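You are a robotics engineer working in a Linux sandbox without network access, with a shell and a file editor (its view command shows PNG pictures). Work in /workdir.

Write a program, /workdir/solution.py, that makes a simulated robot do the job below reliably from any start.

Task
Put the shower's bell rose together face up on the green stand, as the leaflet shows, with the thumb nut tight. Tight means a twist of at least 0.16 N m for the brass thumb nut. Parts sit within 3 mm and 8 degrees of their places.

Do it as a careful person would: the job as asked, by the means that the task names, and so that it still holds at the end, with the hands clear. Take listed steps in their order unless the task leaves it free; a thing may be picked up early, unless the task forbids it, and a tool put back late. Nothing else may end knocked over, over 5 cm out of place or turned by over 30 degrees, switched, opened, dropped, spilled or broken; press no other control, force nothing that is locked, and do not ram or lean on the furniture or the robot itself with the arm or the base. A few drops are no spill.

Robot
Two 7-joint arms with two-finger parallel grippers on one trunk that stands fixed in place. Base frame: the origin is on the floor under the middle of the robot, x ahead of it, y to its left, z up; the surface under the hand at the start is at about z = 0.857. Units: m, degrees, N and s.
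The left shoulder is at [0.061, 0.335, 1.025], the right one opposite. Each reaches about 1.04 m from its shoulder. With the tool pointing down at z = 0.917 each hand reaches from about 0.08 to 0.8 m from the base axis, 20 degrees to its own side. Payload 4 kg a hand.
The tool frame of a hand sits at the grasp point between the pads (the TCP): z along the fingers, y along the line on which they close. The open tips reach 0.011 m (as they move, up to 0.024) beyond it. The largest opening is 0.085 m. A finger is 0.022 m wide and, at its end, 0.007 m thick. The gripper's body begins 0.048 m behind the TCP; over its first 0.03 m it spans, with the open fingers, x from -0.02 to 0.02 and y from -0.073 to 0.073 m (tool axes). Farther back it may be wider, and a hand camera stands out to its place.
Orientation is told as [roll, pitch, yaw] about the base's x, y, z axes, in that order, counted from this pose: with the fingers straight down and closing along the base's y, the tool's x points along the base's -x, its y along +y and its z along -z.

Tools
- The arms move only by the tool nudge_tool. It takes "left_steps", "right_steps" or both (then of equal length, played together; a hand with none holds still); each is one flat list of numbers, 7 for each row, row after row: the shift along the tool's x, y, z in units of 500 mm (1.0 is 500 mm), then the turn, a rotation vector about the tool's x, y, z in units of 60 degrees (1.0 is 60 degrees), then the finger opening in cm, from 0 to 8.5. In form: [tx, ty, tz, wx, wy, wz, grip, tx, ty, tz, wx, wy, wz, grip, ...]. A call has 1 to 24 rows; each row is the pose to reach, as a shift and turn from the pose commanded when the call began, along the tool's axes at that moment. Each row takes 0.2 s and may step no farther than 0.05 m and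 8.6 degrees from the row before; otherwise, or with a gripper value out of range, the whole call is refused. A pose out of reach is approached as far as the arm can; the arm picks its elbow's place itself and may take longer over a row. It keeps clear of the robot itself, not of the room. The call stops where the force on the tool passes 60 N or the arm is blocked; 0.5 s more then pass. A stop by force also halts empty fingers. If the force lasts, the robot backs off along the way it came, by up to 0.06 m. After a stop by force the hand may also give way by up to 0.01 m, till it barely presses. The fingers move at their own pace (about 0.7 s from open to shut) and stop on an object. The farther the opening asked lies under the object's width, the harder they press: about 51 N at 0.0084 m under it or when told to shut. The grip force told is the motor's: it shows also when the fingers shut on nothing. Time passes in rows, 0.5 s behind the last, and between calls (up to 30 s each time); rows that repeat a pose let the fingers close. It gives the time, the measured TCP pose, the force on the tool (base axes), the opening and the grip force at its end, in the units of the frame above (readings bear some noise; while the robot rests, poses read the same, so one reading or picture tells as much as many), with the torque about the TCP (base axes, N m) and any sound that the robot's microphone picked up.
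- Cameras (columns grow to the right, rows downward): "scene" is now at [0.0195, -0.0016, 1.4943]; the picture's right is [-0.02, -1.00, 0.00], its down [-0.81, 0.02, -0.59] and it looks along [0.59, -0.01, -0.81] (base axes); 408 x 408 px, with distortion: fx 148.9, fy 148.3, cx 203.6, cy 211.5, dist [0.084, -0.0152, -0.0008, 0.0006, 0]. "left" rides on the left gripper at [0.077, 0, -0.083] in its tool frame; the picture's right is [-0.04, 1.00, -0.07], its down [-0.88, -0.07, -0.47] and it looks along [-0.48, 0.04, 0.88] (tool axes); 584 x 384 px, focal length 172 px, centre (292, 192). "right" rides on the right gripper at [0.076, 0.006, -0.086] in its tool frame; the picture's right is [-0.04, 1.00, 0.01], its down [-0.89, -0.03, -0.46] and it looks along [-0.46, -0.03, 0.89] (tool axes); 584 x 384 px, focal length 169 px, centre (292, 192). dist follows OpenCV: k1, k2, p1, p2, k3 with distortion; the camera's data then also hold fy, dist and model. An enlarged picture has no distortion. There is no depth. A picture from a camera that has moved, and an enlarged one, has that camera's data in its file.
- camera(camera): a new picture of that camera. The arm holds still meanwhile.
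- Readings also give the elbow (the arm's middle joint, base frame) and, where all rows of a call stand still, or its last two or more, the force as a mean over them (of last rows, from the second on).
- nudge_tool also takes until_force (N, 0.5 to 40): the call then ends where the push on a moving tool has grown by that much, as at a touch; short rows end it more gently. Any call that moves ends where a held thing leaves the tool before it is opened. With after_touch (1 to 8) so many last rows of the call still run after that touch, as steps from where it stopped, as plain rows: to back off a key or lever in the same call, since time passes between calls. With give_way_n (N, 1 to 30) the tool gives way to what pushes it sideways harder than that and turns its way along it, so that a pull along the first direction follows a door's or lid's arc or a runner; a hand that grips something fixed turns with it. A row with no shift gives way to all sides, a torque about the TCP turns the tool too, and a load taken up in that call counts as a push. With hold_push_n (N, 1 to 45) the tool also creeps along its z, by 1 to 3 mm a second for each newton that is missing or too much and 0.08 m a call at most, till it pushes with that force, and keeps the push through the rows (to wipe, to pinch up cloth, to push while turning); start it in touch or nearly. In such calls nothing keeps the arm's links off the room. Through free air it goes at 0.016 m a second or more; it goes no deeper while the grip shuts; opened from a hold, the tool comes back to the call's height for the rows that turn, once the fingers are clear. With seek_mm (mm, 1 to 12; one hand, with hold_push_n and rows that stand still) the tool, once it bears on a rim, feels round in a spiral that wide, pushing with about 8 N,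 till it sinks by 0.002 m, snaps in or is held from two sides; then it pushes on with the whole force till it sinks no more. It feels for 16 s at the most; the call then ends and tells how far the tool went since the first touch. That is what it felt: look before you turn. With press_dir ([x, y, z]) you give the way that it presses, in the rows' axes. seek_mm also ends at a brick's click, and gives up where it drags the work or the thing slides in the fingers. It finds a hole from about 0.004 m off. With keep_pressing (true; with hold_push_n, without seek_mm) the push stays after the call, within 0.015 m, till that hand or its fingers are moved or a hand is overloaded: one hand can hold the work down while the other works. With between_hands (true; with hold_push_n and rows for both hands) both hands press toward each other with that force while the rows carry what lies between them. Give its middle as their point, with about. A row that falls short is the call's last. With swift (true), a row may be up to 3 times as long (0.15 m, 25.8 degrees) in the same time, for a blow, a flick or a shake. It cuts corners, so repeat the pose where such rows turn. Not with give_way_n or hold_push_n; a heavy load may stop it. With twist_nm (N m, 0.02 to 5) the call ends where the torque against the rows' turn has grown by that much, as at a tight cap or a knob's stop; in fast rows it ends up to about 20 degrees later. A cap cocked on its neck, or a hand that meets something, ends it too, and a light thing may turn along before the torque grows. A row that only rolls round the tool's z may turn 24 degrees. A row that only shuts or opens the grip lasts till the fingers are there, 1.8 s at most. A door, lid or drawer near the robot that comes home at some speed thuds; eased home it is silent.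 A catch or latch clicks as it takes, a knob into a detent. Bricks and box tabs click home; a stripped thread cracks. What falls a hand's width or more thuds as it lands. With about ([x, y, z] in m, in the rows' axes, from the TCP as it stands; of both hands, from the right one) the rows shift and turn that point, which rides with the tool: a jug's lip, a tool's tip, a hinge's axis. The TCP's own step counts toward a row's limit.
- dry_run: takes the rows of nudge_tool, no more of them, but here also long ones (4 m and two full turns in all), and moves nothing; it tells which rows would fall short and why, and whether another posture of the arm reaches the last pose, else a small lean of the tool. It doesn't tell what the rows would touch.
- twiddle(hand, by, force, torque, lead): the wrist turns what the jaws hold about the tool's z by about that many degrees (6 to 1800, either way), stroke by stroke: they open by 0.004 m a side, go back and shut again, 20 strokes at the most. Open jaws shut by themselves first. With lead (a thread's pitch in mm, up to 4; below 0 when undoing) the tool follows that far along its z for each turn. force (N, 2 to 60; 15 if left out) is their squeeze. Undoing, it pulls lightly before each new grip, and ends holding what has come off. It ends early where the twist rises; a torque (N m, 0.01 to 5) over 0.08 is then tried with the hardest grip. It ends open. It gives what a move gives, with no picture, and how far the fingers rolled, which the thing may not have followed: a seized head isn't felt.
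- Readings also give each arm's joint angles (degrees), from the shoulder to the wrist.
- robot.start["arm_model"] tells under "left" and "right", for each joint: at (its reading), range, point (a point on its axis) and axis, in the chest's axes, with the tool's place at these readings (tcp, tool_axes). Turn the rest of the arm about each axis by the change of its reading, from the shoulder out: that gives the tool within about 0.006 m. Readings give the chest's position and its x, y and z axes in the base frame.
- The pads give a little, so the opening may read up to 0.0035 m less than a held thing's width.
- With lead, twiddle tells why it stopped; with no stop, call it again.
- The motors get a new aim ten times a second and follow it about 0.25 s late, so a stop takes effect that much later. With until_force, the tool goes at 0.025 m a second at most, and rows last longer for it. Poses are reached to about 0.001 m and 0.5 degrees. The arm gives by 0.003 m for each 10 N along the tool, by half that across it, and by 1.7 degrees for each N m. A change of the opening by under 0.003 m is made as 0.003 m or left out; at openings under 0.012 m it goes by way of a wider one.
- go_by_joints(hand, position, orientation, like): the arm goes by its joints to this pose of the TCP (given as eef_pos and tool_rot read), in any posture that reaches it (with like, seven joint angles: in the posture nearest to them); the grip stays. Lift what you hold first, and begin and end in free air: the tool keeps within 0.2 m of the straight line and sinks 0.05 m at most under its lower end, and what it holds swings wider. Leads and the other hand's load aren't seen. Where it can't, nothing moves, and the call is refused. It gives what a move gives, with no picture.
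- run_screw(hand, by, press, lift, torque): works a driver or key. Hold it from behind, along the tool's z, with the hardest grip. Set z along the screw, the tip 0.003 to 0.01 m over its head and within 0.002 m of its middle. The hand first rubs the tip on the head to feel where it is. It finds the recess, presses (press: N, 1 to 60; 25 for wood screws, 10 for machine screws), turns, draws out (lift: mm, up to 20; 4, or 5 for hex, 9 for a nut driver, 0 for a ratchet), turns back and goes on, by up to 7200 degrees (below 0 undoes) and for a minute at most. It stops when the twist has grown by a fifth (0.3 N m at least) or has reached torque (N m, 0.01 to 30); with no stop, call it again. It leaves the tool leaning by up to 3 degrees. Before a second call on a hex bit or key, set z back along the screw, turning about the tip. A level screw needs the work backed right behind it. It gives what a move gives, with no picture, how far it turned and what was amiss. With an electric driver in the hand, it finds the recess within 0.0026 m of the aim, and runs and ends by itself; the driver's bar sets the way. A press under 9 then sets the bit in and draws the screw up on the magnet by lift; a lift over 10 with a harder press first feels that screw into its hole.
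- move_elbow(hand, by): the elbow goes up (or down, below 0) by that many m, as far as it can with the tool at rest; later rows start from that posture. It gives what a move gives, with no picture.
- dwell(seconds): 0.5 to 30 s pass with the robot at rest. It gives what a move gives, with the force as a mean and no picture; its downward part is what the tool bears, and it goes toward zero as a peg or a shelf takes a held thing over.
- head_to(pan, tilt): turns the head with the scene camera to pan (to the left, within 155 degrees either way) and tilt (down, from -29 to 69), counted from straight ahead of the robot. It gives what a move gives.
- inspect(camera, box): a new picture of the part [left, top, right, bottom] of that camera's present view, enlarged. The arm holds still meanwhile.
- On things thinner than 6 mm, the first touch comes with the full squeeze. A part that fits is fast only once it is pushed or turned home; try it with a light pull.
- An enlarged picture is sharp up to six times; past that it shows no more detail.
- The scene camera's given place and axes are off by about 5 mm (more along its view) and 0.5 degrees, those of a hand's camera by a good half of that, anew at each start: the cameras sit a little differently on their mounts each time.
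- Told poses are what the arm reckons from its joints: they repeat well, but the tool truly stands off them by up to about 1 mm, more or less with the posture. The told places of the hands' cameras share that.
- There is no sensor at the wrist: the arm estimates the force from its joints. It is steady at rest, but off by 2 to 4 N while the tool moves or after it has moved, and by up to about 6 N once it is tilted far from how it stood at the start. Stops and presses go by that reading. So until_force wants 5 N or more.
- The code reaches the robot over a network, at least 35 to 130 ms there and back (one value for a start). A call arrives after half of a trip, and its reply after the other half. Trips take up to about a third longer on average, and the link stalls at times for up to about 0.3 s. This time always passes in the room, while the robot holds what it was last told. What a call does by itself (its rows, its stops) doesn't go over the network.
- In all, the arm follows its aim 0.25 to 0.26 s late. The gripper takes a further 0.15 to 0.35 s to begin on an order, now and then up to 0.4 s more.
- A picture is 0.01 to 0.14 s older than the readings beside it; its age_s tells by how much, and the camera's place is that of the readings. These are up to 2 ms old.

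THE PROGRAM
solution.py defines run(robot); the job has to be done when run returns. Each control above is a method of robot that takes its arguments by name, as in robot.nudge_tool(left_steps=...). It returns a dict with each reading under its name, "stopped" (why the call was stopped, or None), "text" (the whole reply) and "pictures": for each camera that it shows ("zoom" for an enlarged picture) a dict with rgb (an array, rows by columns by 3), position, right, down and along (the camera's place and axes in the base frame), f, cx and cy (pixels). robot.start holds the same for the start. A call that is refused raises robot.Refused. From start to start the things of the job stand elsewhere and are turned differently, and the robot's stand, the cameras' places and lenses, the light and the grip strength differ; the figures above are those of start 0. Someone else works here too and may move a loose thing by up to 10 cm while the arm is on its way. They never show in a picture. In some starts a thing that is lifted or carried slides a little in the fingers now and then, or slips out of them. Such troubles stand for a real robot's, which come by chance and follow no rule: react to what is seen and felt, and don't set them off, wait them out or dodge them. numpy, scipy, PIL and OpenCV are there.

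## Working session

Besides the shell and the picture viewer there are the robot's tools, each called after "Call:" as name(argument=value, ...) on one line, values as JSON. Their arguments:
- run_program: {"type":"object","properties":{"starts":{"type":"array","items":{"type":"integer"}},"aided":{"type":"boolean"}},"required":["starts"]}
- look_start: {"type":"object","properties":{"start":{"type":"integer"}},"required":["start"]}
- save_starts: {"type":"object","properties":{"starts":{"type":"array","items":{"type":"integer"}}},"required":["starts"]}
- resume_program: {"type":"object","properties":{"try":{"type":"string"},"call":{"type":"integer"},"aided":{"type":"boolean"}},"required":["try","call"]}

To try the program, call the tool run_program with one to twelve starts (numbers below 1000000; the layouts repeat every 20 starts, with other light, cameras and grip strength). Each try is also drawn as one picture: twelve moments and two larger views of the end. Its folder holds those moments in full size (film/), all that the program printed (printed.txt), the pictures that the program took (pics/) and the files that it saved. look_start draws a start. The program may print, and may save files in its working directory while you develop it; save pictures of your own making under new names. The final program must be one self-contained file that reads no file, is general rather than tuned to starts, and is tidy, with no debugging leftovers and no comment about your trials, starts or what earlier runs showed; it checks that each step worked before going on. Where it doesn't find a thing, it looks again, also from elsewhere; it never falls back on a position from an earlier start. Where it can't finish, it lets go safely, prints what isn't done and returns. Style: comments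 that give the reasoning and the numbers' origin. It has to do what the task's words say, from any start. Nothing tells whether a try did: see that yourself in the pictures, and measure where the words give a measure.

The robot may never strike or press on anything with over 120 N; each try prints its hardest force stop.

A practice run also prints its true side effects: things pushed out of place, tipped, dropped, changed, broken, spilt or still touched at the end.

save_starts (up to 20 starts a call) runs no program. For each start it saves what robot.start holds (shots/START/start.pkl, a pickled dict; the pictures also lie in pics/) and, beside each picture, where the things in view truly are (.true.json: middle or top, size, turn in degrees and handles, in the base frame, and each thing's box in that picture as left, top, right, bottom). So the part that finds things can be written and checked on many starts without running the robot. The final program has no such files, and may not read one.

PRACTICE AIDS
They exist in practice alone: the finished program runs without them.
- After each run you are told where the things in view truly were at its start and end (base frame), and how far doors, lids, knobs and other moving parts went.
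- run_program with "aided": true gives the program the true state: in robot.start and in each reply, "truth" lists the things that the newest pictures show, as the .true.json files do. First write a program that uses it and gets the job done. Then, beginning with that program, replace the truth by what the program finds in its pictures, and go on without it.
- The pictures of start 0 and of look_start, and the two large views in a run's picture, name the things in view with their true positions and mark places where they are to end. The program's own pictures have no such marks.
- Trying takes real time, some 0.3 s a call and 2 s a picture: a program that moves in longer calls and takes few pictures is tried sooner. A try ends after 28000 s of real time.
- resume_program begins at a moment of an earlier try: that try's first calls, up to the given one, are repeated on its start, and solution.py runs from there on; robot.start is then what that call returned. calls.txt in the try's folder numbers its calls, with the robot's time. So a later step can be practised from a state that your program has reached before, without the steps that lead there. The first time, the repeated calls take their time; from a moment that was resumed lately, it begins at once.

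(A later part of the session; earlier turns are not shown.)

```bash
cd /workdir; cat src/c_vision.py
```

```text
# ---------------------------------------------------------------- seeing

# foot: middle of the underside; axis: the thing's own "up"; quality: share of its edges found
Pose = namedtuple("Pose", "foot axis quality")
DARK = 12               # added to all grey levels, so that the grain of dark places does not count
LEAST_COLOUR = 0.4
LEAST_QUALITY = 0.45    # fingers, stud and rim hide up to half of a thing's edges
GOOD_QUALITY = 0.75
SURE_QUALITY = 0.85


def quality(pose):
    return pose.quality if pose else 0.0


def sample(image, pixels):
    pixels = pixels.astype(np.float32)
    return cv2.remap(image, pixels[..., 0], pixels[..., 1], cv2.INTER_LINEAR, borderMode=cv2.BORDER_REPLICATE)


def edge_field(rgb, axes=(0, 1), sign=0):
    """Cosine and sine of the way across the edge at each pixel, fading out where the brightness changes
    by under 3 % a pixel. With no sign the angle is doubled, which makes an edge and its opposite alike."""
    du, dv = np.gradient(cv2.GaussianBlur(np.log(rgb), (0, 0), 0.8), axis=axes)
    if sign:
        du, dv = du.mean(2), dv.mean(2)
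        return np.array([du, dv]) * sign / (np.hypot(du, dv) + 0.03)
    return np.array([du * du - dv * dv, 2 * du * dv]).mean(3) / ((du * du + dv * dv).mean(2) + 0.03 ** 2)


class View:
    """One picture and its camera. error: the camera's shift and turn on its mount, in tool axes."""

    def __init__(self, picture, tool_axes, error):
        self.rgb = picture["rgb"].astype(np.float32)
        self.f = picture["f"]
        self.centre = np.array([picture["cx"], picture["cy"]]) - 0.5     # arrays count pixel middles
        self.tool_axes = tool_axes
        self.told_pos = np.array(picture["position"], float)
        told = np.stack([picture["right"], picture["down"], picture["along"]], 1)
        self.told_axes = Rotation.from_matrix(told).as_matrix()
        self.correct(error)

    def correct(self, error):
        self.pos = self.told_pos + self.tool_axes @ error[:3]
        self.axes = turn(self.tool_axes @ error[3:]) @ self.told_axes

    def project(self, points):
        d = (points - self.pos) @ self.axes
        return d[..., :2] / np.maximum(d[..., 2:], 1e-3) * self.f + self.centre

    def grain(self, point):
        """The size of a pixel at that point."""
        return abs((point - self.pos) @ self.axes[:, 2]) / self.f

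    def on_plane(self, pixels, point, normal=UP):
        rays = np.c_[(pixels - self.centre) / self.f, np.ones(len(pixels))] @ self.axes.T
        return self.pos + rays * ((point - self.pos) @ normal / (rays @ normal))[:, None]

    def inside(self, pixels):
        return ((pixels > 2) & (pixels < np.array(self.rgb.shape[1::-1]) - 3)).all(-1)

    def plan(self, centre, cells, step):
        """The level plane through centre as seen from straight above, and where the picture covers it."""
        pixels = self.project(centre + grid(cells, step))
        return sample(self.rgb, pixels), self.inside(pixels)

    def edges(self, points, outward, along, reach, sign):
        """The strongest edge within reach of each expected edge point, to a fraction of a pixel."""
        at = self.project(points)
        tangent = unit(self.project(points + along * 1e-4) - at)
        normal = tangent[:, ::-1] * [1, -1]
        scale = ((self.project(points + outward * 1e-4) - at) * normal).sum(1) / 1e-4
        normal *= np.sign(scale)[:, None]
        span = max(1.5, reach * np.abs(scale).mean())
        d = np.arange(-span - 3, span + 3.1, 0.25)
        lines = at[:, None] + normal[:, None] * d[:, None]
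        profile = sum(sample(self.rgb, lines + k * tangent[:, None]) for k in (-1, 0, 1)) / 3
        slope = gaussian_filter1d(profile, 3, axis=1, order=1) * 4
        strength = np.linalg.norm(slope, axis=2) if sign == 0 else sign * slope.sum(2) / 3 ** 0.5
        best = np.where(np.abs(d) <= span, strength, -1).argmax(1).clip(1, len(d) - 2)
        before, peak, after = (strength[np.arange(len(at)), best + k] for k in (-1, 0, 1))
        shift = 0.5 * (before - after) / np.minimum(before - 2 * peak + after, -1e-6)
        grain = np.minimum(2.5, 0.22 * np.sqrt(profile.mean((1, 2)) + 4))        # it grows with the root of the light
        found = (peak > grain) & (peak >= before) & (peak >= after) & self.inside(at)
        return at + normal * (d[best] + 0.25 * shift.clip(-1, 1))[:, None], found


def grid(cells, step):
    """A level square of points round the origin; x grows with the rows."""
    g = np.arange(-cells, cells + 1) * step
    return g[:, None, None] * [1, 0, 0] + g[:, None] * [0, 1, 0]


def across(axis):
    """Two unit vectors square to the axis and to each other."""
    return turn(swing(UP, axis)).T[:2]


def peaks(score, points, spacing, count):
    """The highest scores that lie at least spacing apart, as (score, point)."""
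    found = []
    for _ in range(count):
        at = np.unravel_index(score.argmax(), score.shape)
        found.append((float(score[at]), points[at]))
        score = np.where(np.linalg.norm(points - points[at], axis=2) < spacing, -1, score)
    return found


def search(view, thing, foot, radius, axis=UP):
    """The likeliest places of the thing's foot, level with foot and within radius, as (score 0..1, place).

    The score is the share of its rings along which an edge runs the right way, whatever the
    contrast, times how well its band has the right colour.
    """
    top = foot + axis * thing.band.height * MM
    step = max(view.grain(top), thing.width * MM / 80, radius / 450)
    reach = int(radius / step) + 1
    pad = int(1.3 * max(thing.width / 2, thing.band.outer) * MM / step) + 4
    # Each cell of the plan shows some point of the thing's face, which may be tilted.
    ray, cells = top - view.pos, grid(pad, step)
    on_face = cells - ray * (cells @ axis / (ray @ axis))[..., None]
    r = np.linalg.norm(on_face, axis=2)
    rx, ry = np.gradient(r)
    angle, per_cell = np.arctan2(ry, rx), np.hypot(rx, ry) + 1e-9
    facing = -on_face @ ray - r * r

    def total(image, kernel):
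        return cv2.filter2D(image.astype(np.float32), -1, kernel.astype(np.float32))[pad:-pad, pad:-pad]

    def plan(height):
        rgb, seen = view.plan(foot + axis * height * MM, reach + pad, step)
        return rgb + DARK, seen

    score, sought = 0, 0
    for ring in thing.rings:
        circle = np.exp(-0.5 * ((r - ring.radius * MM) / per_cell) ** 2)
        arc = circle * (ring.side * facing >= 0) / circle.sum() * ring.weight
        sought += arc.sum()
        rgb, seen = plan(ring.height)
        (first, second), turns = edge_field(rgb, sign=ring.sign), 1 if ring.sign else 2
        score += total(first * seen, arc * np.cos(turns * angle)) + total(second * seen, arc * np.sin(turns * angle))
    rgb, seen = plan(thing.band.height)
    band = (r > thing.band.inner * MM - step / 2) & (r < thing.band.outer * MM + step / 2)
    score *= (0.3 + 0.7 * total(thing.band.colour(*rgb.transpose(2, 0, 1)) * seen, band / band.sum())) / sought
    shifts = grid(reach, step)
    score[np.linalg.norm(shifts, axis=2) > radius] = -1
    return peaks(score, foot + shifts, min(thing.width * MM / 2, radius / 4), 3)


def newcomers(before, after, thing, ground, known):
    """The places within 0.3 m where the later of two like views shows something new that may be the thing.
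    What shows within 40 mm of the known points does not count."""
    step, cells, middle = 1.5 * MM, 200, ground + UP * thing.height / 2 * MM
    (old, seen), (new, seen_again) = before.plan(middle, cells, step), after.plan(middle, cells, step)
    points = middle + grid(cells, step)
    rays = (points - after.pos) @ after.tool_axes
    seen &= seen_again & (rays[..., 0] > -0.62 * rays[..., 2])      # the open fingers begin at -0.69
    for point in known:
        seen &= np.linalg.norm(np.cross(unit(points - after.pos), point - after.pos), axis=2) > 40 * MM

    def contrast(ratio):        # less the grain (under 2 mm) and soft shadows (over 12 mm)
        fine, coarse = (cv2.GaussianBlur(np.log(ratio), (0, 0), blur * MM / step) for blur in (2, 12))
        return np.linalg.norm(fine - coarse, axis=2)

    fresh = ramp(np.minimum(contrast(new + DARK), contrast((new + DARK) / (old + DARK))), 0.1, 0.3) * seen
    colour = (chrome if thing is BELL else thing.band.colour)(*(new + DARK).transpose(2, 0, 1))
    score = cv2.GaussianBlur(fresh * (0.3 + 0.7 * colour), (0, 0), thing.width * MM / step / 3)
    return [place for value, place in peaks(score, ground + grid(cells, step), (thing.width / 2 + 20) * MM, 5) if value > 0.1]


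def fit(views, thing, foot, axis=UP, free="xyz"):
    """Fit the thing's rings to the pictures' edges; free names what may change (a, b: its tilt)."""
    x, first_axis, sideways = np.r_[foot / MM, 0, 0], axis, across(axis) / 20       # a tilt counts as mm at 20 mm radius
    chosen = ["xyzab".index(letter) for letter in free]
    grain = max(view.grain(foot) for view in views) / MM

    def pose(values):
        y = x.copy()
        y[chosen] = values
        return y[:3] * MM, unit(first_axis + y[3:] @ sideways)

    def misfit(values):
        foot, axis = pose(values)
        middles = [foot + axis * ring.height * MM for _, ring, _ in found]
        return np.concatenate([np.linalg.norm(view.on_plane(pixels, middle, axis) - middle, axis=1) / MM - ring.radius
                               for (view, ring, pixels), middle in zip(found, middles)])

    for reach in (1.2, 0.8, 0.4):
        foot, axis = pose(x[chosen])
        outward = heading(np.arange(0, 360, 4.0))[:, :2] @ across(axis)
        found, sought = [], 0
        for view in views:
            for ring in thing.rings:
                points = foot + (axis * ring.height + outward * ring.radius) * MM
                sharp = ring.side * ((view.pos - points) * outward).sum(1) >= 0
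                if sharp.any():
                    out = outward[sharp]
                    pixels, ok = view.edges(points[sharp], out, np.cross(axis, out), reach * MM, ring.sign)
                    found.append((view, ring, pixels[ok]))
                    sought += sharp.sum()
        if sum(len(pixels) for _, _, pixels in found) < 12:
            return Pose(foot, axis, 0.0)
        x[chosen] = least_squares(misfit, x[chosen], loss="cauchy", f_scale=reach / 4).x
    return Pose(*pose(x[chosen]), float((np.abs(misfit(x[chosen])) < max(0.2, 0.5 * grain)).sum() / sought))


def socket_misfit(view, edges, x):
    """How far (mm) edge points lie off the socket's two hexagons with middle x[:3] (mm) and turn x[3]."""
    centre, flats = x[:3] * MM, heading(x[3] + np.arange(0, 360, 60))
    return np.concatenate([((view.on_plane(pixels, centre) - centre) @ flats.T).max(1) / MM - width / 2
                           for width, pixels in edges])


def fit_socket(view, centre):
    """Fit the hexagonal top of the stand's socket. Gives its pose, its turn and its edge points."""
    # The corners reach beyond 21.6 mm and the flats do not, so the brightness there tells the turn.
    angles = np.arange(0, 360, 3.0)
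    brightness = sample(view.rgb, view.project(centre + heading(angles) * 21.6 * MM)[None])[0].sum(1)
    x = np.r_[centre / MM, np.degrees(np.angle(brightness @ np.exp(6j * np.radians(angles)))) / 6 + 30]
    spread = np.tile(np.linspace(-0.23, 0.23, 10), 6)[:, None]
    for reach in (2.5, 1.2, 0.5):
        outward = heading(x[3] + np.repeat(np.arange(0, 360, 60), 10))
        along, edges = np.cross(UP, outward), []
        for width, sign in ((24.66, 1), (40.23, -1)):       # across the flats, inside and outside
            pixels, ok = view.edges((x[:3] + (outward / 2 + along * spread) * width) * MM, outward, along, reach * MM, sign)
            edges.append((width, pixels[ok]))
        if sum(len(pixels) for _, pixels in edges) < 12:
            return Pose(centre, UP, 0.0), 0.0, edges
        x = least_squares(lambda y: socket_misfit(view, edges, y), x, loss="soft_l1", f_scale=0.2).x
    return Pose(x[:3] * MM, UP, float((np.abs(socket_misfit(view, edges, x)) < 0.25).sum() / 120)), x[3], edges


def colour_match(view, thing, pose):
    """The share of the thing's band that has the right colour."""
    outward = heading(np.arange(0, 360, 6.0))[:, :2] @ across(pose.axis)
    radii = np.linspace(thing.band.inner, thing.band.outer, 4)[:, None, None]
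    rgb = sample(view.rgb, view.project(pose.foot + (pose.axis * thing.band.height + radii * outward) * MM))
    return float(thing.band.colour(*(rgb.mean(0) + DARK).T).mean())


def track(view, thing, foot, radius, axis=UP, free="xyz"):
    """The pose of the thing's edges if the picture shows them within radius of foot, else None."""
    best = Pose(foot, axis, 0.0)
    for lift in (0, -4, 4) if "z" in free else (0,):        # a fit finds the height from about 2 mm off
        start = foot + UP * lift * MM
        for place in [start] + [place for score, place in search(view, thing, start, radius, axis) if score > 0.2]:
            pose = fit_socket(view, place)[0] if thing is STAND else fit([view], thing, place, axis, free)
            if pose.quality > SURE_QUALITY:
                return pose
            if pose.quality > best.quality:
                best = pose
    return best if best.quality > LEAST_QUALITY else None


def sift(views, thing, ground, radius, tilts):
    """A rough foot and axis for a thing that lies near that point with a tilt in that range. Of many
    random poses the best are kept and varied, and judged on edges that are less blurred each time."""
    def agreement(view, field, tops, axes):
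        level = unit(np.cross(axes, UP))
        outward = heading(np.arange(0, 360, 15))[:, :2] @ np.stack([level, np.cross(axes, level)], 1)

        def along(r, height):
            pixels = view.project(tops[:, None] + (axes[:, None] * (height - thing.height) + outward * r) * MM)
            du, dv = unit(np.roll(pixels, 1, 1) - np.roll(pixels, -1, 1)).T
            first, second, colour = sample(field, pixels).T
            return (first * (dv * dv - du * du) - 2 * second * du * dv).mean(0), colour.mean(0)

        edges = np.mean([along(ring.radius, ring.height)[0] for ring in thing.rings], 0)
        return edges * (0.3 + 0.7 * along((thing.band.inner + thing.band.outer) / 2, thing.band.height)[1])

    fields = [np.dstack([*edge_field(view.rgb + DARK, (1, 0)), thing.band.colour(*(view.rgb + DARK).transpose(2, 0, 1))])
              for view in views]
    size, chance, count = thing.width / 2 * MM, np.random.default_rng(0), 20000
    tilt = np.radians(chance.uniform(*tilts, (count, 1)))
    axes = heading(chance.uniform(0, 360, count)) * np.sin(tilt) + UP * np.cos(tilt)
    # A cylinder's top lies higher than the ground by both of these, a cone's by at least one of them.
    rises = np.cos(tilt) * thing.height * MM, np.sin(tilt) * size
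    tops = ground + np.c_[axes[:, :2] * thing.height * MM / 3 + chance.uniform(-radius, radius, (count, 2)),
                          chance.uniform(np.maximum(*rises) - 6 * MM, np.add(*rises) + 12 * MM)]
    for blur in size * np.geomspace(0.1, 0.01, 12):
        total, weights = np.zeros(len(tops)), 0.3       # a little weight for nothing, so that two views beat one
        for view, field in zip(views, fields):
            weight = ramp((unit(view.pos - tops) * axes).sum(1), 0.1, 0.4)
            facing, weights = weight > 0, weights + weight
            if facing.any():
                blurred = cv2.GaussianBlur(field, (0, 0), blur / view.grain(ground))
                total[facing] += weight[facing] * agreement(view, blurred, tops[facing], axes[facing])
        kept = np.repeat(np.argsort(-total / weights)[:len(tops) // 25], 20)
        top, axis = tops[kept[0]], axes[kept[0]]
        tops = tops[kept] + chance.normal(0, 0.7 * blur, (len(kept), 3))
        axes = unit(axes[kept] + chance.normal(0, blur / size, (len(kept), 3)))
    return top - axis * thing.height * MM, axis


def confirm(views, thing, foot, axis, radius):
    """The pose near the given one that agrees with the thing's colour and with all views of its face, or None."""
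    facing = [view for view in views if unit(view.pos - foot - axis * thing.height * MM) @ axis > 0.3]
    best = None
    for view in facing:
        pose = track(view, thing, foot, radius, axis, "xyzab")
        if pose and colour_match(view, thing, pose) > LEAST_COLOUR:
            pose = fit(facing, thing, pose.foot, pose.axis, "xyzab")
            # The arm's told poses disagree by up to 0.5 mm, so each view may shift the thing for itself.
            share = np.mean([fit([each], thing, pose.foot, pose.axis, "xy").quality for each in facing])
            # At a steep slant a single ring fits half of many a curved edge.
            needed = 0.65 if len(thing.rings) == 1 and pose.axis[2] < 0.95 else LEAST_QUALITY
            if share > max(needed, quality(best)):
                best = pose._replace(quality=share)
    return best


def flip(thing, pose):
    """The pose of a thing that fills the same room the other way up."""
    return Pose(pose.foot + pose.axis * thing.height * MM, -pose.axis, pose.quality)


def recognise(views, thing, ground, radius):
    """The pose of a thing that lies near that point on either face, leaning by up to 50 degrees, or None."""
    def best_pose(model):
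        pose = confirm(views, model, ground, UP, radius)
        if quality(pose) > GOOD_QUALITY:
            return pose
        return max(pose, confirm(views, model, *sift(views, model, ground, radius, (0, 50)), 2 * MM), key=quality)

    if thing is STAND:
        return track(views[0], thing, ground, radius)
    pose = best_pose(thing)
    # Except on disc and nut, the underside's few edges show on the top too, so it has to fit much better.
    needed = max(0.7, quality(pose) + (0.12 if thing in (DISC, NUT) else 0.35))
    other = best_pose(OVERTURNED[thing.name]) if needed < 1 and thing.name in OVERTURNED else None
    return flip(thing, other) if quality(other) > needed else pose


def recognise_on_side(views, thing, ground, radius):
    """The pose of a thing that lies on its side near that point, or None."""
    face = thing._replace(rings=[ring._replace(side=0) for ring in thing.rings if ring.height >= thing.height])
    return confirm(views, face, *sift(views, face, ground, radius, (50, 100)), 2 * MM)


def fit_camera(views, near):
    """Find how the camera really sits on the hand from views of the socket from opposite sides and
    two heights. A shift along the fingers does not show that way and is left at zero."""
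    sightings = [fit_socket(view, search(view, STAND, near, 15 * MM)[0][1]) for view in views]

    def misfit(x):
        for view in views:
            view.correct(np.insert(x[4:], 2, 0) * MM)
        return np.concatenate([socket_misfit(view, edges, x) for view, (_, _, edges) in zip(views, sightings)])

    x = least_squares(misfit, np.r_[near / MM, sightings[0][1], np.zeros(5)], loss="soft_l1", f_scale=0.2).x
    return Pose(x[:3] * MM, UP, float((np.abs(misfit(x)) < 0.5).sum() / 120 / len(views))), np.insert(x[4:], 2, 0) * MM


def free_ground(view, thing, foot, holder):
    """A function that tells how far points are from anything that stands on the ground round the thing."""
    step, cells = 0.5 * MM, 160
    rgb, seen = view.plan(foot, cells, step)

    def distance(point):
        return np.linalg.norm((foot + grid(cells, step) - point)[..., :2], axis=2)

    top = view.on_plane(view.project(foot + UP * thing.height * MM)[None], foot)[0]
    own = np.minimum(distance(foot), distance(top)) < (thing.width / 2 * 1.08 + 1.5) * MM
    # Shadows change the brightness but hardly the hue, so the ground is told by its hue.
    shade = np.log(cv2.GaussianBlur(rgb, (0, 0), 1.2) + 6)
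    hue = shade - shade.mean(2, keepdims=True)
    ground = np.median(hue[seen & ~own & (distance(foot) < (thing.width / 2 + 12) * MM)], axis=0)
    other = (np.linalg.norm(hue - ground, axis=2) > 0.2) & seen & ~own
    other = cv2.morphologyEx(other.astype(np.uint8), cv2.MORPH_OPEN, np.ones((3, 3), np.uint8))
    room = cv2.distanceTransform(1 - other, cv2.DIST_L2, 5) * step
    # The board's lip and the bell's holder have the board's own hue. The lip runs 5 mm wide along
    # the table, which is the one patch larger than any part.
    _, labels, stats, _ = cv2.connectedComponentsWithStats(other)
    wide = np.isin(labels, 1 + np.flatnonzero(stats[1:, 2:4].max(1) * step > 0.11))
    room = np.minimum(room, cv2.distanceTransform(1 - wide.astype(np.uint8), cv2.DIST_L2, 5) * step - 5 * MM)
    room = np.minimum(room, distance(holder) - 21 * MM)
    return lambda points: room[tuple(np.rint((points - foot)[:, :2] / step + cells).astype(int).T)]
```

```bash
cd /workdir; cat src/d_hand.py
```

```text
# ---------------------------------------------------------------- moving

WIDE = 0.085            # the largest opening


def finger_reach(gap):
    """How far the fingertips stand beyond the TCP at that opening (they swing on links)."""
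    return np.interp(gap / MM, [12, 30, 44, 58, 65, 85], [24.3, 23.7, 21.9, 19.5, 17.8, 11]) * MM


def tip_drop(axes, gap):
    """How far the lowest corner of the fingertips (22 by 7 mm each) lies under the TCP."""
    return np.abs(axes[2]) @ [11 * MM, gap / 2 + 7 * MM, finger_reach(gap)]


def overhang(yaw):
    """How far the upright hand stands out to the right of its TCP: its body, its knuckles or its camera."""
    x, y = attitude(yaw)[1, :2]
    return max(38, 73 * abs(y), -95 * x) * MM


class Hand:
    """One arm. A pose is a position, a yaw that counts whole turns, and a lean (rotation vector)."""

    def __init__(self, robot, side):
        self.robot, self.side = robot, side
        model = robot.start["arm_model"][side]
        self.shoulder = np.array(robot.start["chest position"]) + model["point"][1]
        self.sense = np.sign(model["axis"][0][2])       # the two arms' roll joints count opposite ways
        self.yaw = 0.0
        self.read(robot.start)
        self.adopt()
        self.opening = min(self.gap, WIDE)
        self.error = np.zeros(6)
        self.lens = robot.start["pictures"][side]
        self.mount = self.axes.T @ (self.lens["position"] - self.pos)
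        self.mount_axes = self.axes.T @ np.stack([self.lens[key] for key in ("right", "down", "along")], 1)

    def read(self, reply):
        self.pos = np.array(reply[self.side + "_eef_pos"])
        self.axes = Rotation.from_euler("xyz", reply[self.side + "_tool_rot"], degrees=True).as_matrix() @ attitude(0)
        self.gap = reply[self.side + "_finger_gap"]
        self.joints = np.array(reply[self.side + "_joint angles"])
        self.lean = swing(-UP, self.axes[:, 2])
        level = turn(-self.lean) @ self.axes
        self.yaw += (np.degrees(np.arctan2(-level[0, 1], level[1, 1])) - self.yaw + 180) % 360 - 180
        return reply

    def adopt(self):
        """Take the measured pose as the commanded one, as the robot does after a stop."""
        self.aim = np.r_[self.pos, self.yaw, self.lean]

    def move(self, pos=None, yaw=None, lean=None, opening=None, pace=0.04, rest=1, **options):
        """Go there in a straight line, pace metres a row. False if the move was cut short."""
        goal = self.aim.copy()
        for part, value in ((slice(0, 3), pos), (3, yaw), (slice(4, 7), lean)):
            if value is not None:
                goal[part] = value
        if opening is not None:
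            self.opening = min(opening, WIDE)
        change = goal - self.aim
        angle = abs(change[3]) + np.degrees(np.linalg.norm(change[4:]))
        count = max(1, int(np.ceil(max(np.linalg.norm(change[:3]) / pace, angle / 8))))
        path = [self.aim + change * k / count for k in range(1, count + 1)] + [goal] * rest
        while path:
            batch, path = path[:22], path[22:]          # 22 rows of 8 degrees stay under half a turn
            axes = attitude(self.aim[3], self.aim[4:])
            rows = [np.r_[axes.T @ (pose[:3] - self.aim[:3]) / 0.5,
                          Rotation.from_matrix(axes.T @ attitude(pose[3], pose[4:])).as_rotvec(degrees=True) / 60,
                          self.opening * 100] for pose in batch]
            self.yaw = (self.aim[3] + batch[-1][3]) / 2
            reply = self.read(self.robot.nudge_tool(**{self.side + "_steps": np.concatenate(rows).tolist()}, **options))
            self.aim = batch[-1]
            if reply["stopped"] or "out of reach" in reply["text"]:
                self.adopt()
                if "left the tool" not in reply["text"]:
                    return False
                if self.opening == 0:
                    raise Mishap("it slipped out of the fingers")
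                return self.move(goal[:3], goal[3], goal[4:], None, pace, rest, **options)
        return True

    def move_exactly(self, pos, yaw=None, lean=None):
        """The motors take their aim in steps of 1 mm and 0.5 degrees: get onto the nearest one."""
        arrived = self.move(pos, yaw, lean, pace=0.02)
        goal = self.aim.copy()
        for _ in range(4):
            miss = goal - np.r_[self.pos, self.yaw, self.lean]
            miss *= np.abs(miss) > [0.55 * MM, 0.55 * MM, 0.9 * MM, 0.6, 0.006, 0.006, 0.006]
            if not (arrived and miss.any()):
                break
            self.aim = goal - miss
            arrived = self.move(goal[:3], goal[3], goal[4:])
        return arrived

    def lower(self, height, force=6, pace=2 * MM, up=UP):
        """Go down to that height of the TCP unless something is in the way; the distance left."""
        for _ in range(3):      # the force is only estimated, so a stop counts once it repeats
            before = self.pos @ up
            self.move(self.aim[:3] + up * (height - self.aim[:3] @ up), pace=pace, rest=0, until_force=force)
            if not height + MM < self.pos @ up < before - 0.7 * MM:
                break
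        return self.pos @ up - height

    def close_on(self, width):
        """Shut the fingers, and open them again unless they hold something of that width."""
        opening = self.opening
        self.move(opening=0, rest=2)
        if abs(self.gap - width) > 3.5 * MM:        # the pads give by that much at most
            self.move(opening=max(opening, self.gap + 6 * MM), rest=2)
            raise Mishap("the fingers did not close on it")

    def rise(self, height):
        if self.pos[2] < height - 2 * MM:
            self.move(np.r_[self.aim[:2], height], lean=self.stretch(np.r_[self.aim[:2], height]), pace=0.02, rest=0)

    def bearing(self, pos):
        return np.degrees(np.arctan2(*(pos - self.shoulder)[1::-1]))

    def outward(self, pos, degrees):
        """The lean that points the fingers away from the shoulder by that angle."""
        return np.cross(heading(self.bearing(pos)), UP) * np.radians(degrees)

    def stretch(self, pos):
        """The least lean with which the arm reaches pos: the wrist lies 0.31 m behind the TCP, and
        upper arm and forearm span 0.735 m when quite straight."""
        for degrees in range(0, 41, 2):
            lean = self.outward(pos, degrees)
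            if np.linalg.norm(pos + turn(lean) @ UP * 0.31 - self.shoulder) < 0.722:
                break
        return lean

    def wound_up(self):
        """The arm picks its elbow's place itself, and over many moves that can drift towards a joint's end."""
        return abs(self.joints[2]) > 60

    def take_posture(self, pos, yaw):
        """Go to pos with the elbow up and the wrist unwound, where no joint is near its end."""
        bearing = self.bearing(pos)
        try:
            self.read(self.robot.go_by_joints(
                hand=self.side, position=pos.tolist(), orientation=[0, 0, (yaw + 180) % 360 - 180],
                like=[bearing * self.sense, 10, 0, 85, 0, 85, ((yaw - bearing) % 360 - 180) * self.sense]))
        except self.robot.Refused:
            self.move(pos, yaw, UPRIGHT)
        self.yaw += 360 * round((yaw - self.yaw) / 360)
        self.adopt()

    def twiddle(self, by, torque):
        """Turn a nut on its 1 mm thread and let go of it. True if the twist rose to that torque."""
        self.yaw -= by / 2
        reply = self.read(self.robot.twiddle(hand=self.side, by=by, torque=torque, lead=float(np.sign(by))))
        self.adopt()
        self.opening = self.gap
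        return "torque asked for" in (reply["stopped"] or "")

    def look(self, point, size):
        """An enlarged picture that takes in a ball of that diameter round the point."""
        d = (point - self.pos - self.axes @ self.mount) @ self.axes @ self.mount_axes
        depth = max(d[2], 0.02)
        rows, columns = self.lens["rgb"].shape[:2]
        # Past six times an enlargement shows no more.
        half = np.array([columns, rows]) / 2 * np.clip(size * self.lens["f"] * np.linalg.norm(d) / depth ** 2 / rows, 1 / 6, 1)
        middle = np.clip(d[:2] / depth * self.lens["f"] + [self.lens["cx"], self.lens["cy"]], half, [columns, rows] - half)
        reply = self.robot.inspect(camera=self.side, box=np.r_[middle - half, middle + half].tolist())
        return View(reply["pictures"]["zoom"], self.axes, self.error)
```

```bash
cd /workdir; sed -n 1,340p src/e_job.py
```

```text
# ---------------------------------------------------------------- the job

TABLE = 0.86            # m; only for the first look, then a touch on the stand gives the real height
# Over the table:
BOARD = 6 * MM          # the face of the parts board
STAND_FACE = 20 * MM
SOCKET_TOP = 32 * MM
CRUISE = 140 * MM       # the TCP; the fingertips then pass 15 mm over the stud of the mounted bell
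SURVEY = 310 * MM       # the TCP; the fingertips then pass over the leaflet, which is 270 mm tall
MEETING = 270 * MM      # where the hands meet; the level left wrist then passes over the boxes
# Over the bell's foot:
RIM = 60 * MM
STUD = 80 * MM

LEAFLET = 80 * MM       # it stands at least so far to the right of the stand's axis
WORK_YAW = -90          # the hand's camera is then on the side away from the leaflet
STROKE = -35, -215      # the half turn of yaw in which the camera never points at the leaflet
WALL_RADIUS = 23.5 * MM     # from the gasket's middle to the TCP when it is held by its wall
TORQUE = 0.25           # N m; half as much again as the 0.16 asked for, since it is only estimated


def grip_height(thing):
    """The fingertips' height over the foot. Flat parts are taken low, the bell by its rim and the nut
    so that they miss the plate's nubs. The gasket has to be inside the bell's rim before it is let go."""
    return {BELL.name: 48, GASKET.name: 3, NUT.name: 6}.get(thing.name, 1.5) * MM


class Job:
    def __init__(self, robot):
        self.hand, self.helper = Hand(robot, "right"), Hand(robot, "left")
        self.table = TABLE
        self.base = None        # the floor of the socket, where the bell's foot goes
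        self.stack = [STAND]    # what is put together so far
        self.tight = False
        self.places = {}        # name -> where a loose part's foot is thought to be
        self.homes = {}         # name -> the place and yaw of its first grasp: there it can be put down
        self.disturbed = False  # after a mishap, parts may lie anywhere and on any side
        self.lookout = None     # from here the hand sees the whole work
        self.tidy_view = None   # what it saw there before anything was taken up
        self.holder = None      # where the bell stood on the board
        self.held = None        # the pose of the part in the fingers, in tool axes
        self.way_back = []      # the left hand's poses on its way from where it is parked

    # ---- finding

    def seat(self, thing):
        return self.base + UP * thing.seat * MM

    def cruise_to(self, pos, yaw=WORK_YAW, opening=None):
        hand, pos = self.hand, np.r_[pos[:2], self.table + CRUISE]
        hand.rise(pos[2])
        if hand.pos[2] > pos[2] + 0.05:     # from high up, over the place first and only then down
            hand.move(np.r_[pos[:2], hand.aim[2]], yaw, hand.stretch(np.r_[pos[:2], hand.aim[2]]), rest=0)
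        elif self.base is not None and abs(yaw - hand.aim[3]) > 20:
            for x, y, turned in (hand.aim[[0, 1, 3]], (*pos[:2], yaw)):
                if y < self.base[1] - 5 * MM:       # right of the stand the leaflet leaves no room to turn
                    hand.move([x, self.base[1], pos[2]], turned, rest=0)
        hand.move(pos, yaw, hand.stretch(pos), opening, rest=2)

    def look_at(self, thing, foot, margin=15 * MM, axis=UP):
        return self.hand.look(foot + axis * thing.height * MM, thing.width * MM + 2 * margin)

    def spot(self, thing, place):
        """The thing's pose if it shows near that place from where the hand is, else None."""
        return recognise([self.look_at(thing, place)], thing, place, 15 * MM)

    def view_from(self, place, offset, yaw=WORK_YAW):
        """Cruise to that offset (mm, in the tool's axes) from the place, as far as the leaflet allows."""
        pos = place + attitude(yaw)[:, :2] @ offset * MM
        if self.base is not None:
            pos[1] = max(pos[1], self.base[1] - LEAFLET + overhang(yaw))
        self.cruise_to(pos, yaw, WIDE)

    def examine(self, thing, place):
        """As spot, but from close by and from two sides, which makes height and tilt sure."""
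        views = []
        for offset in ([-42, -45], [0, 0]):
            self.view_from(place, offset)
            views.append(self.look_at(thing, place))
        return recognise(views, thing, place, 15 * MM)

    def examine_all_round(self, thing, place):
        """A thing that lies on its side shows its face only to a slanting view from the right quarter."""
        views, radius = [], (thing.width / 2 + 5) * MM
        for yaw in self.hand.bearing(place) - np.arange(40, 330, 56):
            self.view_from(place, [50, 0], yaw)
            views.append(self.hand.look(place + UP * thing.width / 2 * MM, (thing.width + thing.height + 30) * MM))
        return max(recognise(views, thing, place, radius), recognise_on_side(views, thing, place, radius), key=quality)

    def overview(self):
        """The stand and the board, which lies to its left, each time seen from the same place."""
        self.hand.rise(self.lookout[2])
        self.hand.move(self.lookout, -10, UPRIGHT, WIDE, rest=2)
        return self.hand.look(self.lookout - UP * SURVEY, 1.0)

    def guesses(self, thing, expected):
        """Places worth going to: the expected one, then what wider views from several sides show."""
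        hand, levels = self.hand, [expected[2]]
        if thing not in self.stack:     # a part that fell may lie on the board or table, the stand or the bell
            levels = [self.table + BOARD / 2, self.table + STAND_FACE, self.seat(thing)[2] + 2 * MM]

        def scan(middle, radius):
            view, height = hand.look(np.r_[middle[:2], levels[0]], 2 * radius), hand.aim[2]
            hits = [hit for z in levels for hit in search(view, thing, np.r_[middle[:2], z], radius)]
            for _, place in sorted(hits, key=lambda hit: -hit[0])[:5]:
                pose = self.spot(thing, place)
                if pose:        # the leaflet shows the same shapes, but not to a camera straight above
                    hand.rise(height)
                    over = np.r_[(pose.foot - hand.axes[:, 0] * 60 * MM)[:2], height]
                    hand.move(over, lean=hand.stretch(over), rest=2)
                    pose = self.spot(thing, pose.foot)
                if pose:
                    yield pose.foot

        if self.base is not None:
            yield expected
            if self.disturbed:
                rose = [self.base + UP * z * MM for z in (30, 50, 70) if BELL in self.stack]
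                for place in newcomers(self.tidy_view, self.overview(), thing, np.r_[expected[:2], levels[0]], rose):
                    if place[1] > self.base[1] - LEAFLET:
                        yield place
                if thing.name in self.homes:        # there it would not look new
                    yield self.homes[thing.name][0]
            self.view_from(expected, [-60, 0])
            yield from scan(expected, 0.14)         # things are moved by 0.1 m at most
        for x, y, yaw in ((0.4, -0.08, -20), (0.33, 0.05, -170), (0.36, -0.25, -170), (0.36, -0.25, -20)):
            hand.rise(self.table + SURVEY)
            hand.move(np.array([x, y, self.table + SURVEY]), yaw, UPRIGHT, WIDE, rest=2)
            yield from scan(hand.pos + hand.axes[:, 0] * 0.03, 0.45)

    def mistaken(self, thing, pose):
        """Four parts have up to two thirds of their edges in common with another one, so a poor fit
        does not count where another part lies."""
        return (thing in (SCREEN, DISC, PLATE, NUT) and pose.quality < 0.68
                and any(apart(pose.foot, place) < 15 * MM for name, place in self.places.items() if name != thing.name))

    def find(self, thing, expected):
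        for place in self.guesses(thing, expected):
            pose = self.examine(thing, place)
            if self.disturbed and thing not in self.stack and quality(pose) < GOOD_QUALITY:
                pose = self.examine_all_round(thing, np.r_[pose.foot[:2], place[2]] if pose else place)
            if pose and not self.mistaken(thing, pose):
                return pose
        if self.disturbed or self.base is None:
            raise GiveUp(f"I cannot find the {thing.name}")
        self.disturbed = True
        return self.find(thing, expected)

    def get_ready(self):
        """Park the left hand out of the way and bring both arms into a known posture."""
        for hand, pos, yaw in ((self.helper, [0.36, 0.4, 1.19], 60), (self.hand, [0.4, -0.08, 1.19], -20)):
            hand.move(np.r_[hand.pos[:2], max(hand.pos[2], TABLE + SURVEY)])
            hand.move(pos)
            hand.take_posture(np.array(pos), yaw)

    def calibrate(self):
        """Measure the stand's place, and on it how the hand's camera really sits."""
        hand = self.hand
        for _ in range(4):
            top, views = self.find(STAND, UP * (TABLE + SOCKET_TOP)).foot, []
            for yaw, back, height in ((-110, 0, 0.15), (-40, 0.04, 0.15), (-40, 0.04, 0.075), (-40, -0.01, 0.075),
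                                      (-220, 0.04, 0.075), (-220, -0.01, 0.075), (-220, 0.04, 0.15)):
                hand.move(top + UP * height - attitude(yaw)[:, 0] * back, yaw, rest=3)
                views.append(hand.look(top, 0.07))
            pose, error = fit_camera(views, top)
            if pose.quality < 0.7:
                continue
            # The fingertips, 27 mm apart, both land on the socket's top: that gives the camera's
            # shift along the fingers, which is allowed 14 mm either way.
            touch = pose.foot + UP * finger_reach(27 * MM)
            hand.move(touch + UP * 30 * MM, WORK_YAW, opening=27 * MM)
            hand.move_exactly(touch + UP * 14 * MM)
            touched = hand.lower(touch[2] - 14 * MM, pace=MM) > 1.5 * MM
            error[2] = touch[2] - hand.pos[2]
            top, hand.error = pose.foot - UP * error[2], error
            self.cruise_to(top - attitude(WORK_YAW)[:, 0] * 37 * MM, opening=WIDE)
            again = self.spot(STAND, top)
            if touched and again and apart(again.foot, top) < 2 * MM:
                self.base, self.table = top - UP * STAND.seat * MM, top[2] - SOCKET_TOP
                return
            hand.error = np.zeros(6)
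        raise GiveUp("I cannot measure the stand")

    def note_places(self):
        """Four pictures of the board, which lies left of the stand, tell where to begin looking for each part."""
        self.hand.move(np.array([0.39, self.base[1] + 0.22, self.table + 0.3]), -10, opening=WIDE, rest=2)
        hits = []
        for x, y in ((0.29, 0.19), (0.29, 0.35), (0.45, 0.19), (0.45, 0.35)):
            middle = np.array([x, self.base[1] + y, self.table + BOARD])
            view = self.hand.look(middle, 0.3)
            hits += [(*hit, thing.name) for thing in PARTS for hit in search(view, thing, middle, 0.125)]
        for _, place, name in sorted(hits, key=lambda hit: -hit[0]):        # a place goes to the part that fits it best
            if all(apart(place, other) > 18 * MM for other in self.places.values()):
                self.places.setdefault(name, place)
        self.places = {thing.name: self.places.get(thing.name, middle) for thing in PARTS}
        self.lookout = np.array([np.median(list(self.places.values()), 0)[0] + 0.04, self.base[1] + 0.15, self.table + SURVEY])
        self.tidy_view = self.overview()

    # ---- taking up and letting go

    def choose_grasp(self, thing, foot, axis, opening, lean, shunned):
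        """The yaw and the TCP's offset that leave the fingers most room, away from the shunned yaws."""
        hand = self.hand
        room = (lambda points: 1.0) if thing is BELL else free_ground(hand.look(foot, 0.16), thing, foot, self.holder)
        beside_bell = BELL in self.stack and foot[2] < self.base[2] + RIM - 15 * MM
        options = []
        for yaw in np.arange(-330, -25, 5) + 5 * round(hand.bearing(foot) / 5):        # the wrist's range
            x, y = attitude(yaw).T[:2]
            for sides in ([-1], [1]) if thing is GASKET else ([-1, 1],):
                shift = sides[0] * WALL_RADIUS if thing is GASKET else 0
                # A finger is 22 mm wide, and 11 mm thick at the height of the parts' tops.
                outward = np.linspace(thing.width / 2 * MM + 3 * MM, abs(shift) + opening / 2 + 11 * MM, 7)
                clear = min(9 * MM, np.min(room(np.array([foot + x * a + y * b * side for side in sides for b in outward
                                                          for a in np.linspace(-11, 11, 7) * MM]))))
                if beside_bell:     # the knuckles and the camera, as discs of 22 mm radius, must miss the bell too
                    bulges = [y * b for b in np.linspace(-45, 45, 7)] + [x * 77 + y * b for b in (-25, 0, 25)]
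                    clear = min([clear] + [apart(foot + y * shift + b * MM, self.base) - 52 * MM for b in bulges])
                # Both fingers should meet the thing at the same height, though it or the hand leans.
                uneven = tip_drop(attitude(yaw, lean), opening) - finger_reach(opening) + abs(y @ axis) * opening / 2
                tried = sum(abs((yaw - other + 90) % 180 - 90) < 25 for other in shunned)
                near_leaflet = max(0, self.base[1] - LEAFLET + overhang(yaw) - (foot + y * shift)[1])
                merit = (clear - 2 * uneven - near_leaflet / 3) / MM - 5 * tried - abs(yaw - WORK_YAW) / 100
                options.append((merit, yaw, unit(y - axis * (y @ axis)) * shift))
        return max(options, key=lambda option: option[0])[1:]

    def pick(self, thing, pose, tips, shunned):
        """Take the thing up, with the fingertips that high over its foot, and measure how it lies in them."""
        hand, foot = self.hand, pose.foot
        axis = pose.axis if angle_between(pose.axis, UP) > 3 else UP        # less is the fit's scatter
        if self.holder is None:
            self.holder = foot
        # The soft gasket is taken by its wall, so that it stays round; its curve adds 2 mm to the wall's 4.4.
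        width = (6.4 if thing is GASKET else thing.width) * MM
        opening = width + (11 if thing in (BELL, GASKET) else 8) * MM
        lean = hand.stretch(foot + heading(hand.bearing(foot)) * (thing is GASKET) * WALL_RADIUS + UP * (tips + 65 * MM))
        yaw, shift = self.choose_grasp(thing, foot, axis, opening, lean, shunned)
        axes = attitude(yaw, lean)
        offset = shift + axis * tips + np.r_[-axes[:2, 2] * finger_reach(width), tip_drop(axes, width)]

        self.cruise_to(foot + offset, yaw, opening)
        hand.lower((foot + offset)[2] + 40 * MM, force=12, pace=5 * MM)
        pose = track(self.look_at(thing, foot, axis=axis), thing, foot, 5 * MM, axis, "xyzab")
        if not pose:
            raise Mishap("it is no longer where it was")
        grip = pose.foot + offset
        hand.move_exactly(grip + UP * (thing.height * MM - tips + 9 * MM), lean=lean)
        shunned.append(yaw)     # should this grasp fail, the next one is from another side
        if hand.lower(grip[2]) > 2.5 * MM:
            raise Mishap("something is in the fingers' way")
        hand.close_on(width)
        self.homes.setdefault(thing.name, (pose.foot, yaw))
        self.held = Pose(hand.axes.T @ (pose.foot - hand.pos), hand.axes.T @ axis, 1.0)
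        hand.move(hand.aim[:3] + UP * 25 * MM, pace=0.01)
        self.measure_held(thing)

    def measure_held(self, thing):
        """See how the thing lies in the fingers now. True if it has stayed as it was."""
        hand, before = self.hand, self.held
        if hand.gap < 2 * MM:
            raise Mishap("it slipped out of the fingers")
        foot, axis = self.held_foot(), hand.axes @ before.axis
        view = self.look_at(thing, foot, 10 * MM, axis)
        pose = track(view, thing, foot, 10 * MM, axis, "xyzab")
        if not pose:
            raise Mishap("it lies badly in the fingers")
        if angle_between(pose.axis, axis) < 2:      # within the fit's scatter: keep the tilt, for a surer place
            pose = fit([view], thing, pose.foot, axis)
        self.held = Pose(hand.axes.T @ (pose.foot - hand.pos), hand.axes.T @ pose.axis, pose.quality)
        return np.linalg.norm(self.held.foot - before.foot) < 0.6 * MM and angle_between(pose.axis, axis) < 2

    def held_foot(self):
        return self.hand.pos + self.hand.axes @ self.held.foot

    def held_askew(self):
        """Setting such a thing upright would lean the arm into its surroundings."""
        return angle_between(self.held.axis, -UP) > 30

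    def present(self, foot, yaw=WORK_YAW):
        """The hand's position, yaw and lean that hold the thing upright with its foot there."""
        lean = swing(attitude(yaw) @ self.held.axis, UP)
        return foot - attitude(yaw, lean) @ self.held.foot, yaw, lean

    def release(self, thing):
        hand = self.hand
        hand.move(opening=hand.gap + (12 if thing is BELL else 5.5) * MM, rest=3)
        hand.move(hand.aim[:3] + UP * 14 * MM, pace=2.5 * MM)
        if thing is GASKET:     # a corner of the inner finger can lodge in the rubber and lift it again
            foot = self.held_foot()
            pose = track(self.look_at(thing, foot), thing, foot, 10 * MM, free="xyzab")
            if pose and pose.foot[2] > foot[2] - 7 * MM:
                hand.move(opening=0, rest=2)
                raise Mishap("it clings to a finger")
        self.held = None

    def pry_off_gasket(self):
        """Open and tip the hand towards the ring's far side: the ground under it levers it off the finger."""
        hand, foot = self.hand, self.held_foot()
        tips = hand.pos + hand.axes[:, 2] * finger_reach(0)
        lean = np.cross(UP, unit((foot - tips) * [1, 1, 0])) * np.radians(15)
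        axes = attitude(hand.aim[3], lean)
        hand.move(opening=16 * MM, rest=3)
        hand.move(np.r_[(tips - axes[:, 2] * finger_reach(0))[:2], foot[2] + 2 * MM + tip_drop(axes, hand.gap)],
                  lean=lean, rest=2)
        self.held = None
        hand.move(hand.aim[:3] + UP * 20 * MM, pace=5 * MM, rest=0)

    def put_back(self, thing):
        """Put the held part on the board: in its own place or, if it is askew, where it has room to settle."""
        hand, (home, yaw) = self.hand, self.homes[thing.name]
        pos, _, lean = self.present(home + UP * 25 * MM, yaw)
        lowest = pos[2] - 25 * MM
        if self.held_askew():
            # Up to 60 degrees askew, it tips back onto its foot if the hand leans by 25 towards the shoulder.
            home, axis = self.free_place(thing), attitude(0) @ self.held.axis
            yaw = hand.bearing(home) - np.clip(np.degrees(np.arctan2(axis[1], axis[0])) % 360, 30, 330)
            lean = hand.outward(home, 25 * (axis[2] > 0.5))
            lowest = home[2] + tip_drop(attitude(yaw, lean), hand.gap) + MM
            middle = attitude(yaw, lean) @ (self.held.foot + self.held.axis * thing.height / 2 * MM)
            pos = np.r_[(home - middle)[:2], self.table + CRUISE]
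        if apart(self.held_foot(), home) > 20 * MM:
            hand.move(hand.aim[:3] + UP * max(0, self.base[2] + STUD + 20 * MM - self.held_foot()[2]), pace=0.01)
            halfway = np.r_[(hand.aim[:2] + home[:2]) / 2, min(hand.aim[2], self.table + SURVEY)]
            hand.move(halfway, lean=hand.stretch(halfway), pace=0.03, rest=0)
        hand.move(pos, yaw, lean, pace=0.02)
        hand.lower(lowest)
        self.places[thing.name] = home
        self.pry_off_gasket() if thing is GASKET else self.release(thing)

    def let_go(self, thing):
        """Empty the hand after a mishap, or note where the part has left it."""
        hand = self.hand
        try:
            if self.held and hand.move(opening=0, rest=3) and hand.gap > 2 * MM:
                self.put_back(thing)
        except Mishap:
            pass
        if self.held:
            self.places[thing.name] = np.r_[self.held_foot()[:2], self.table + BOARD]
```

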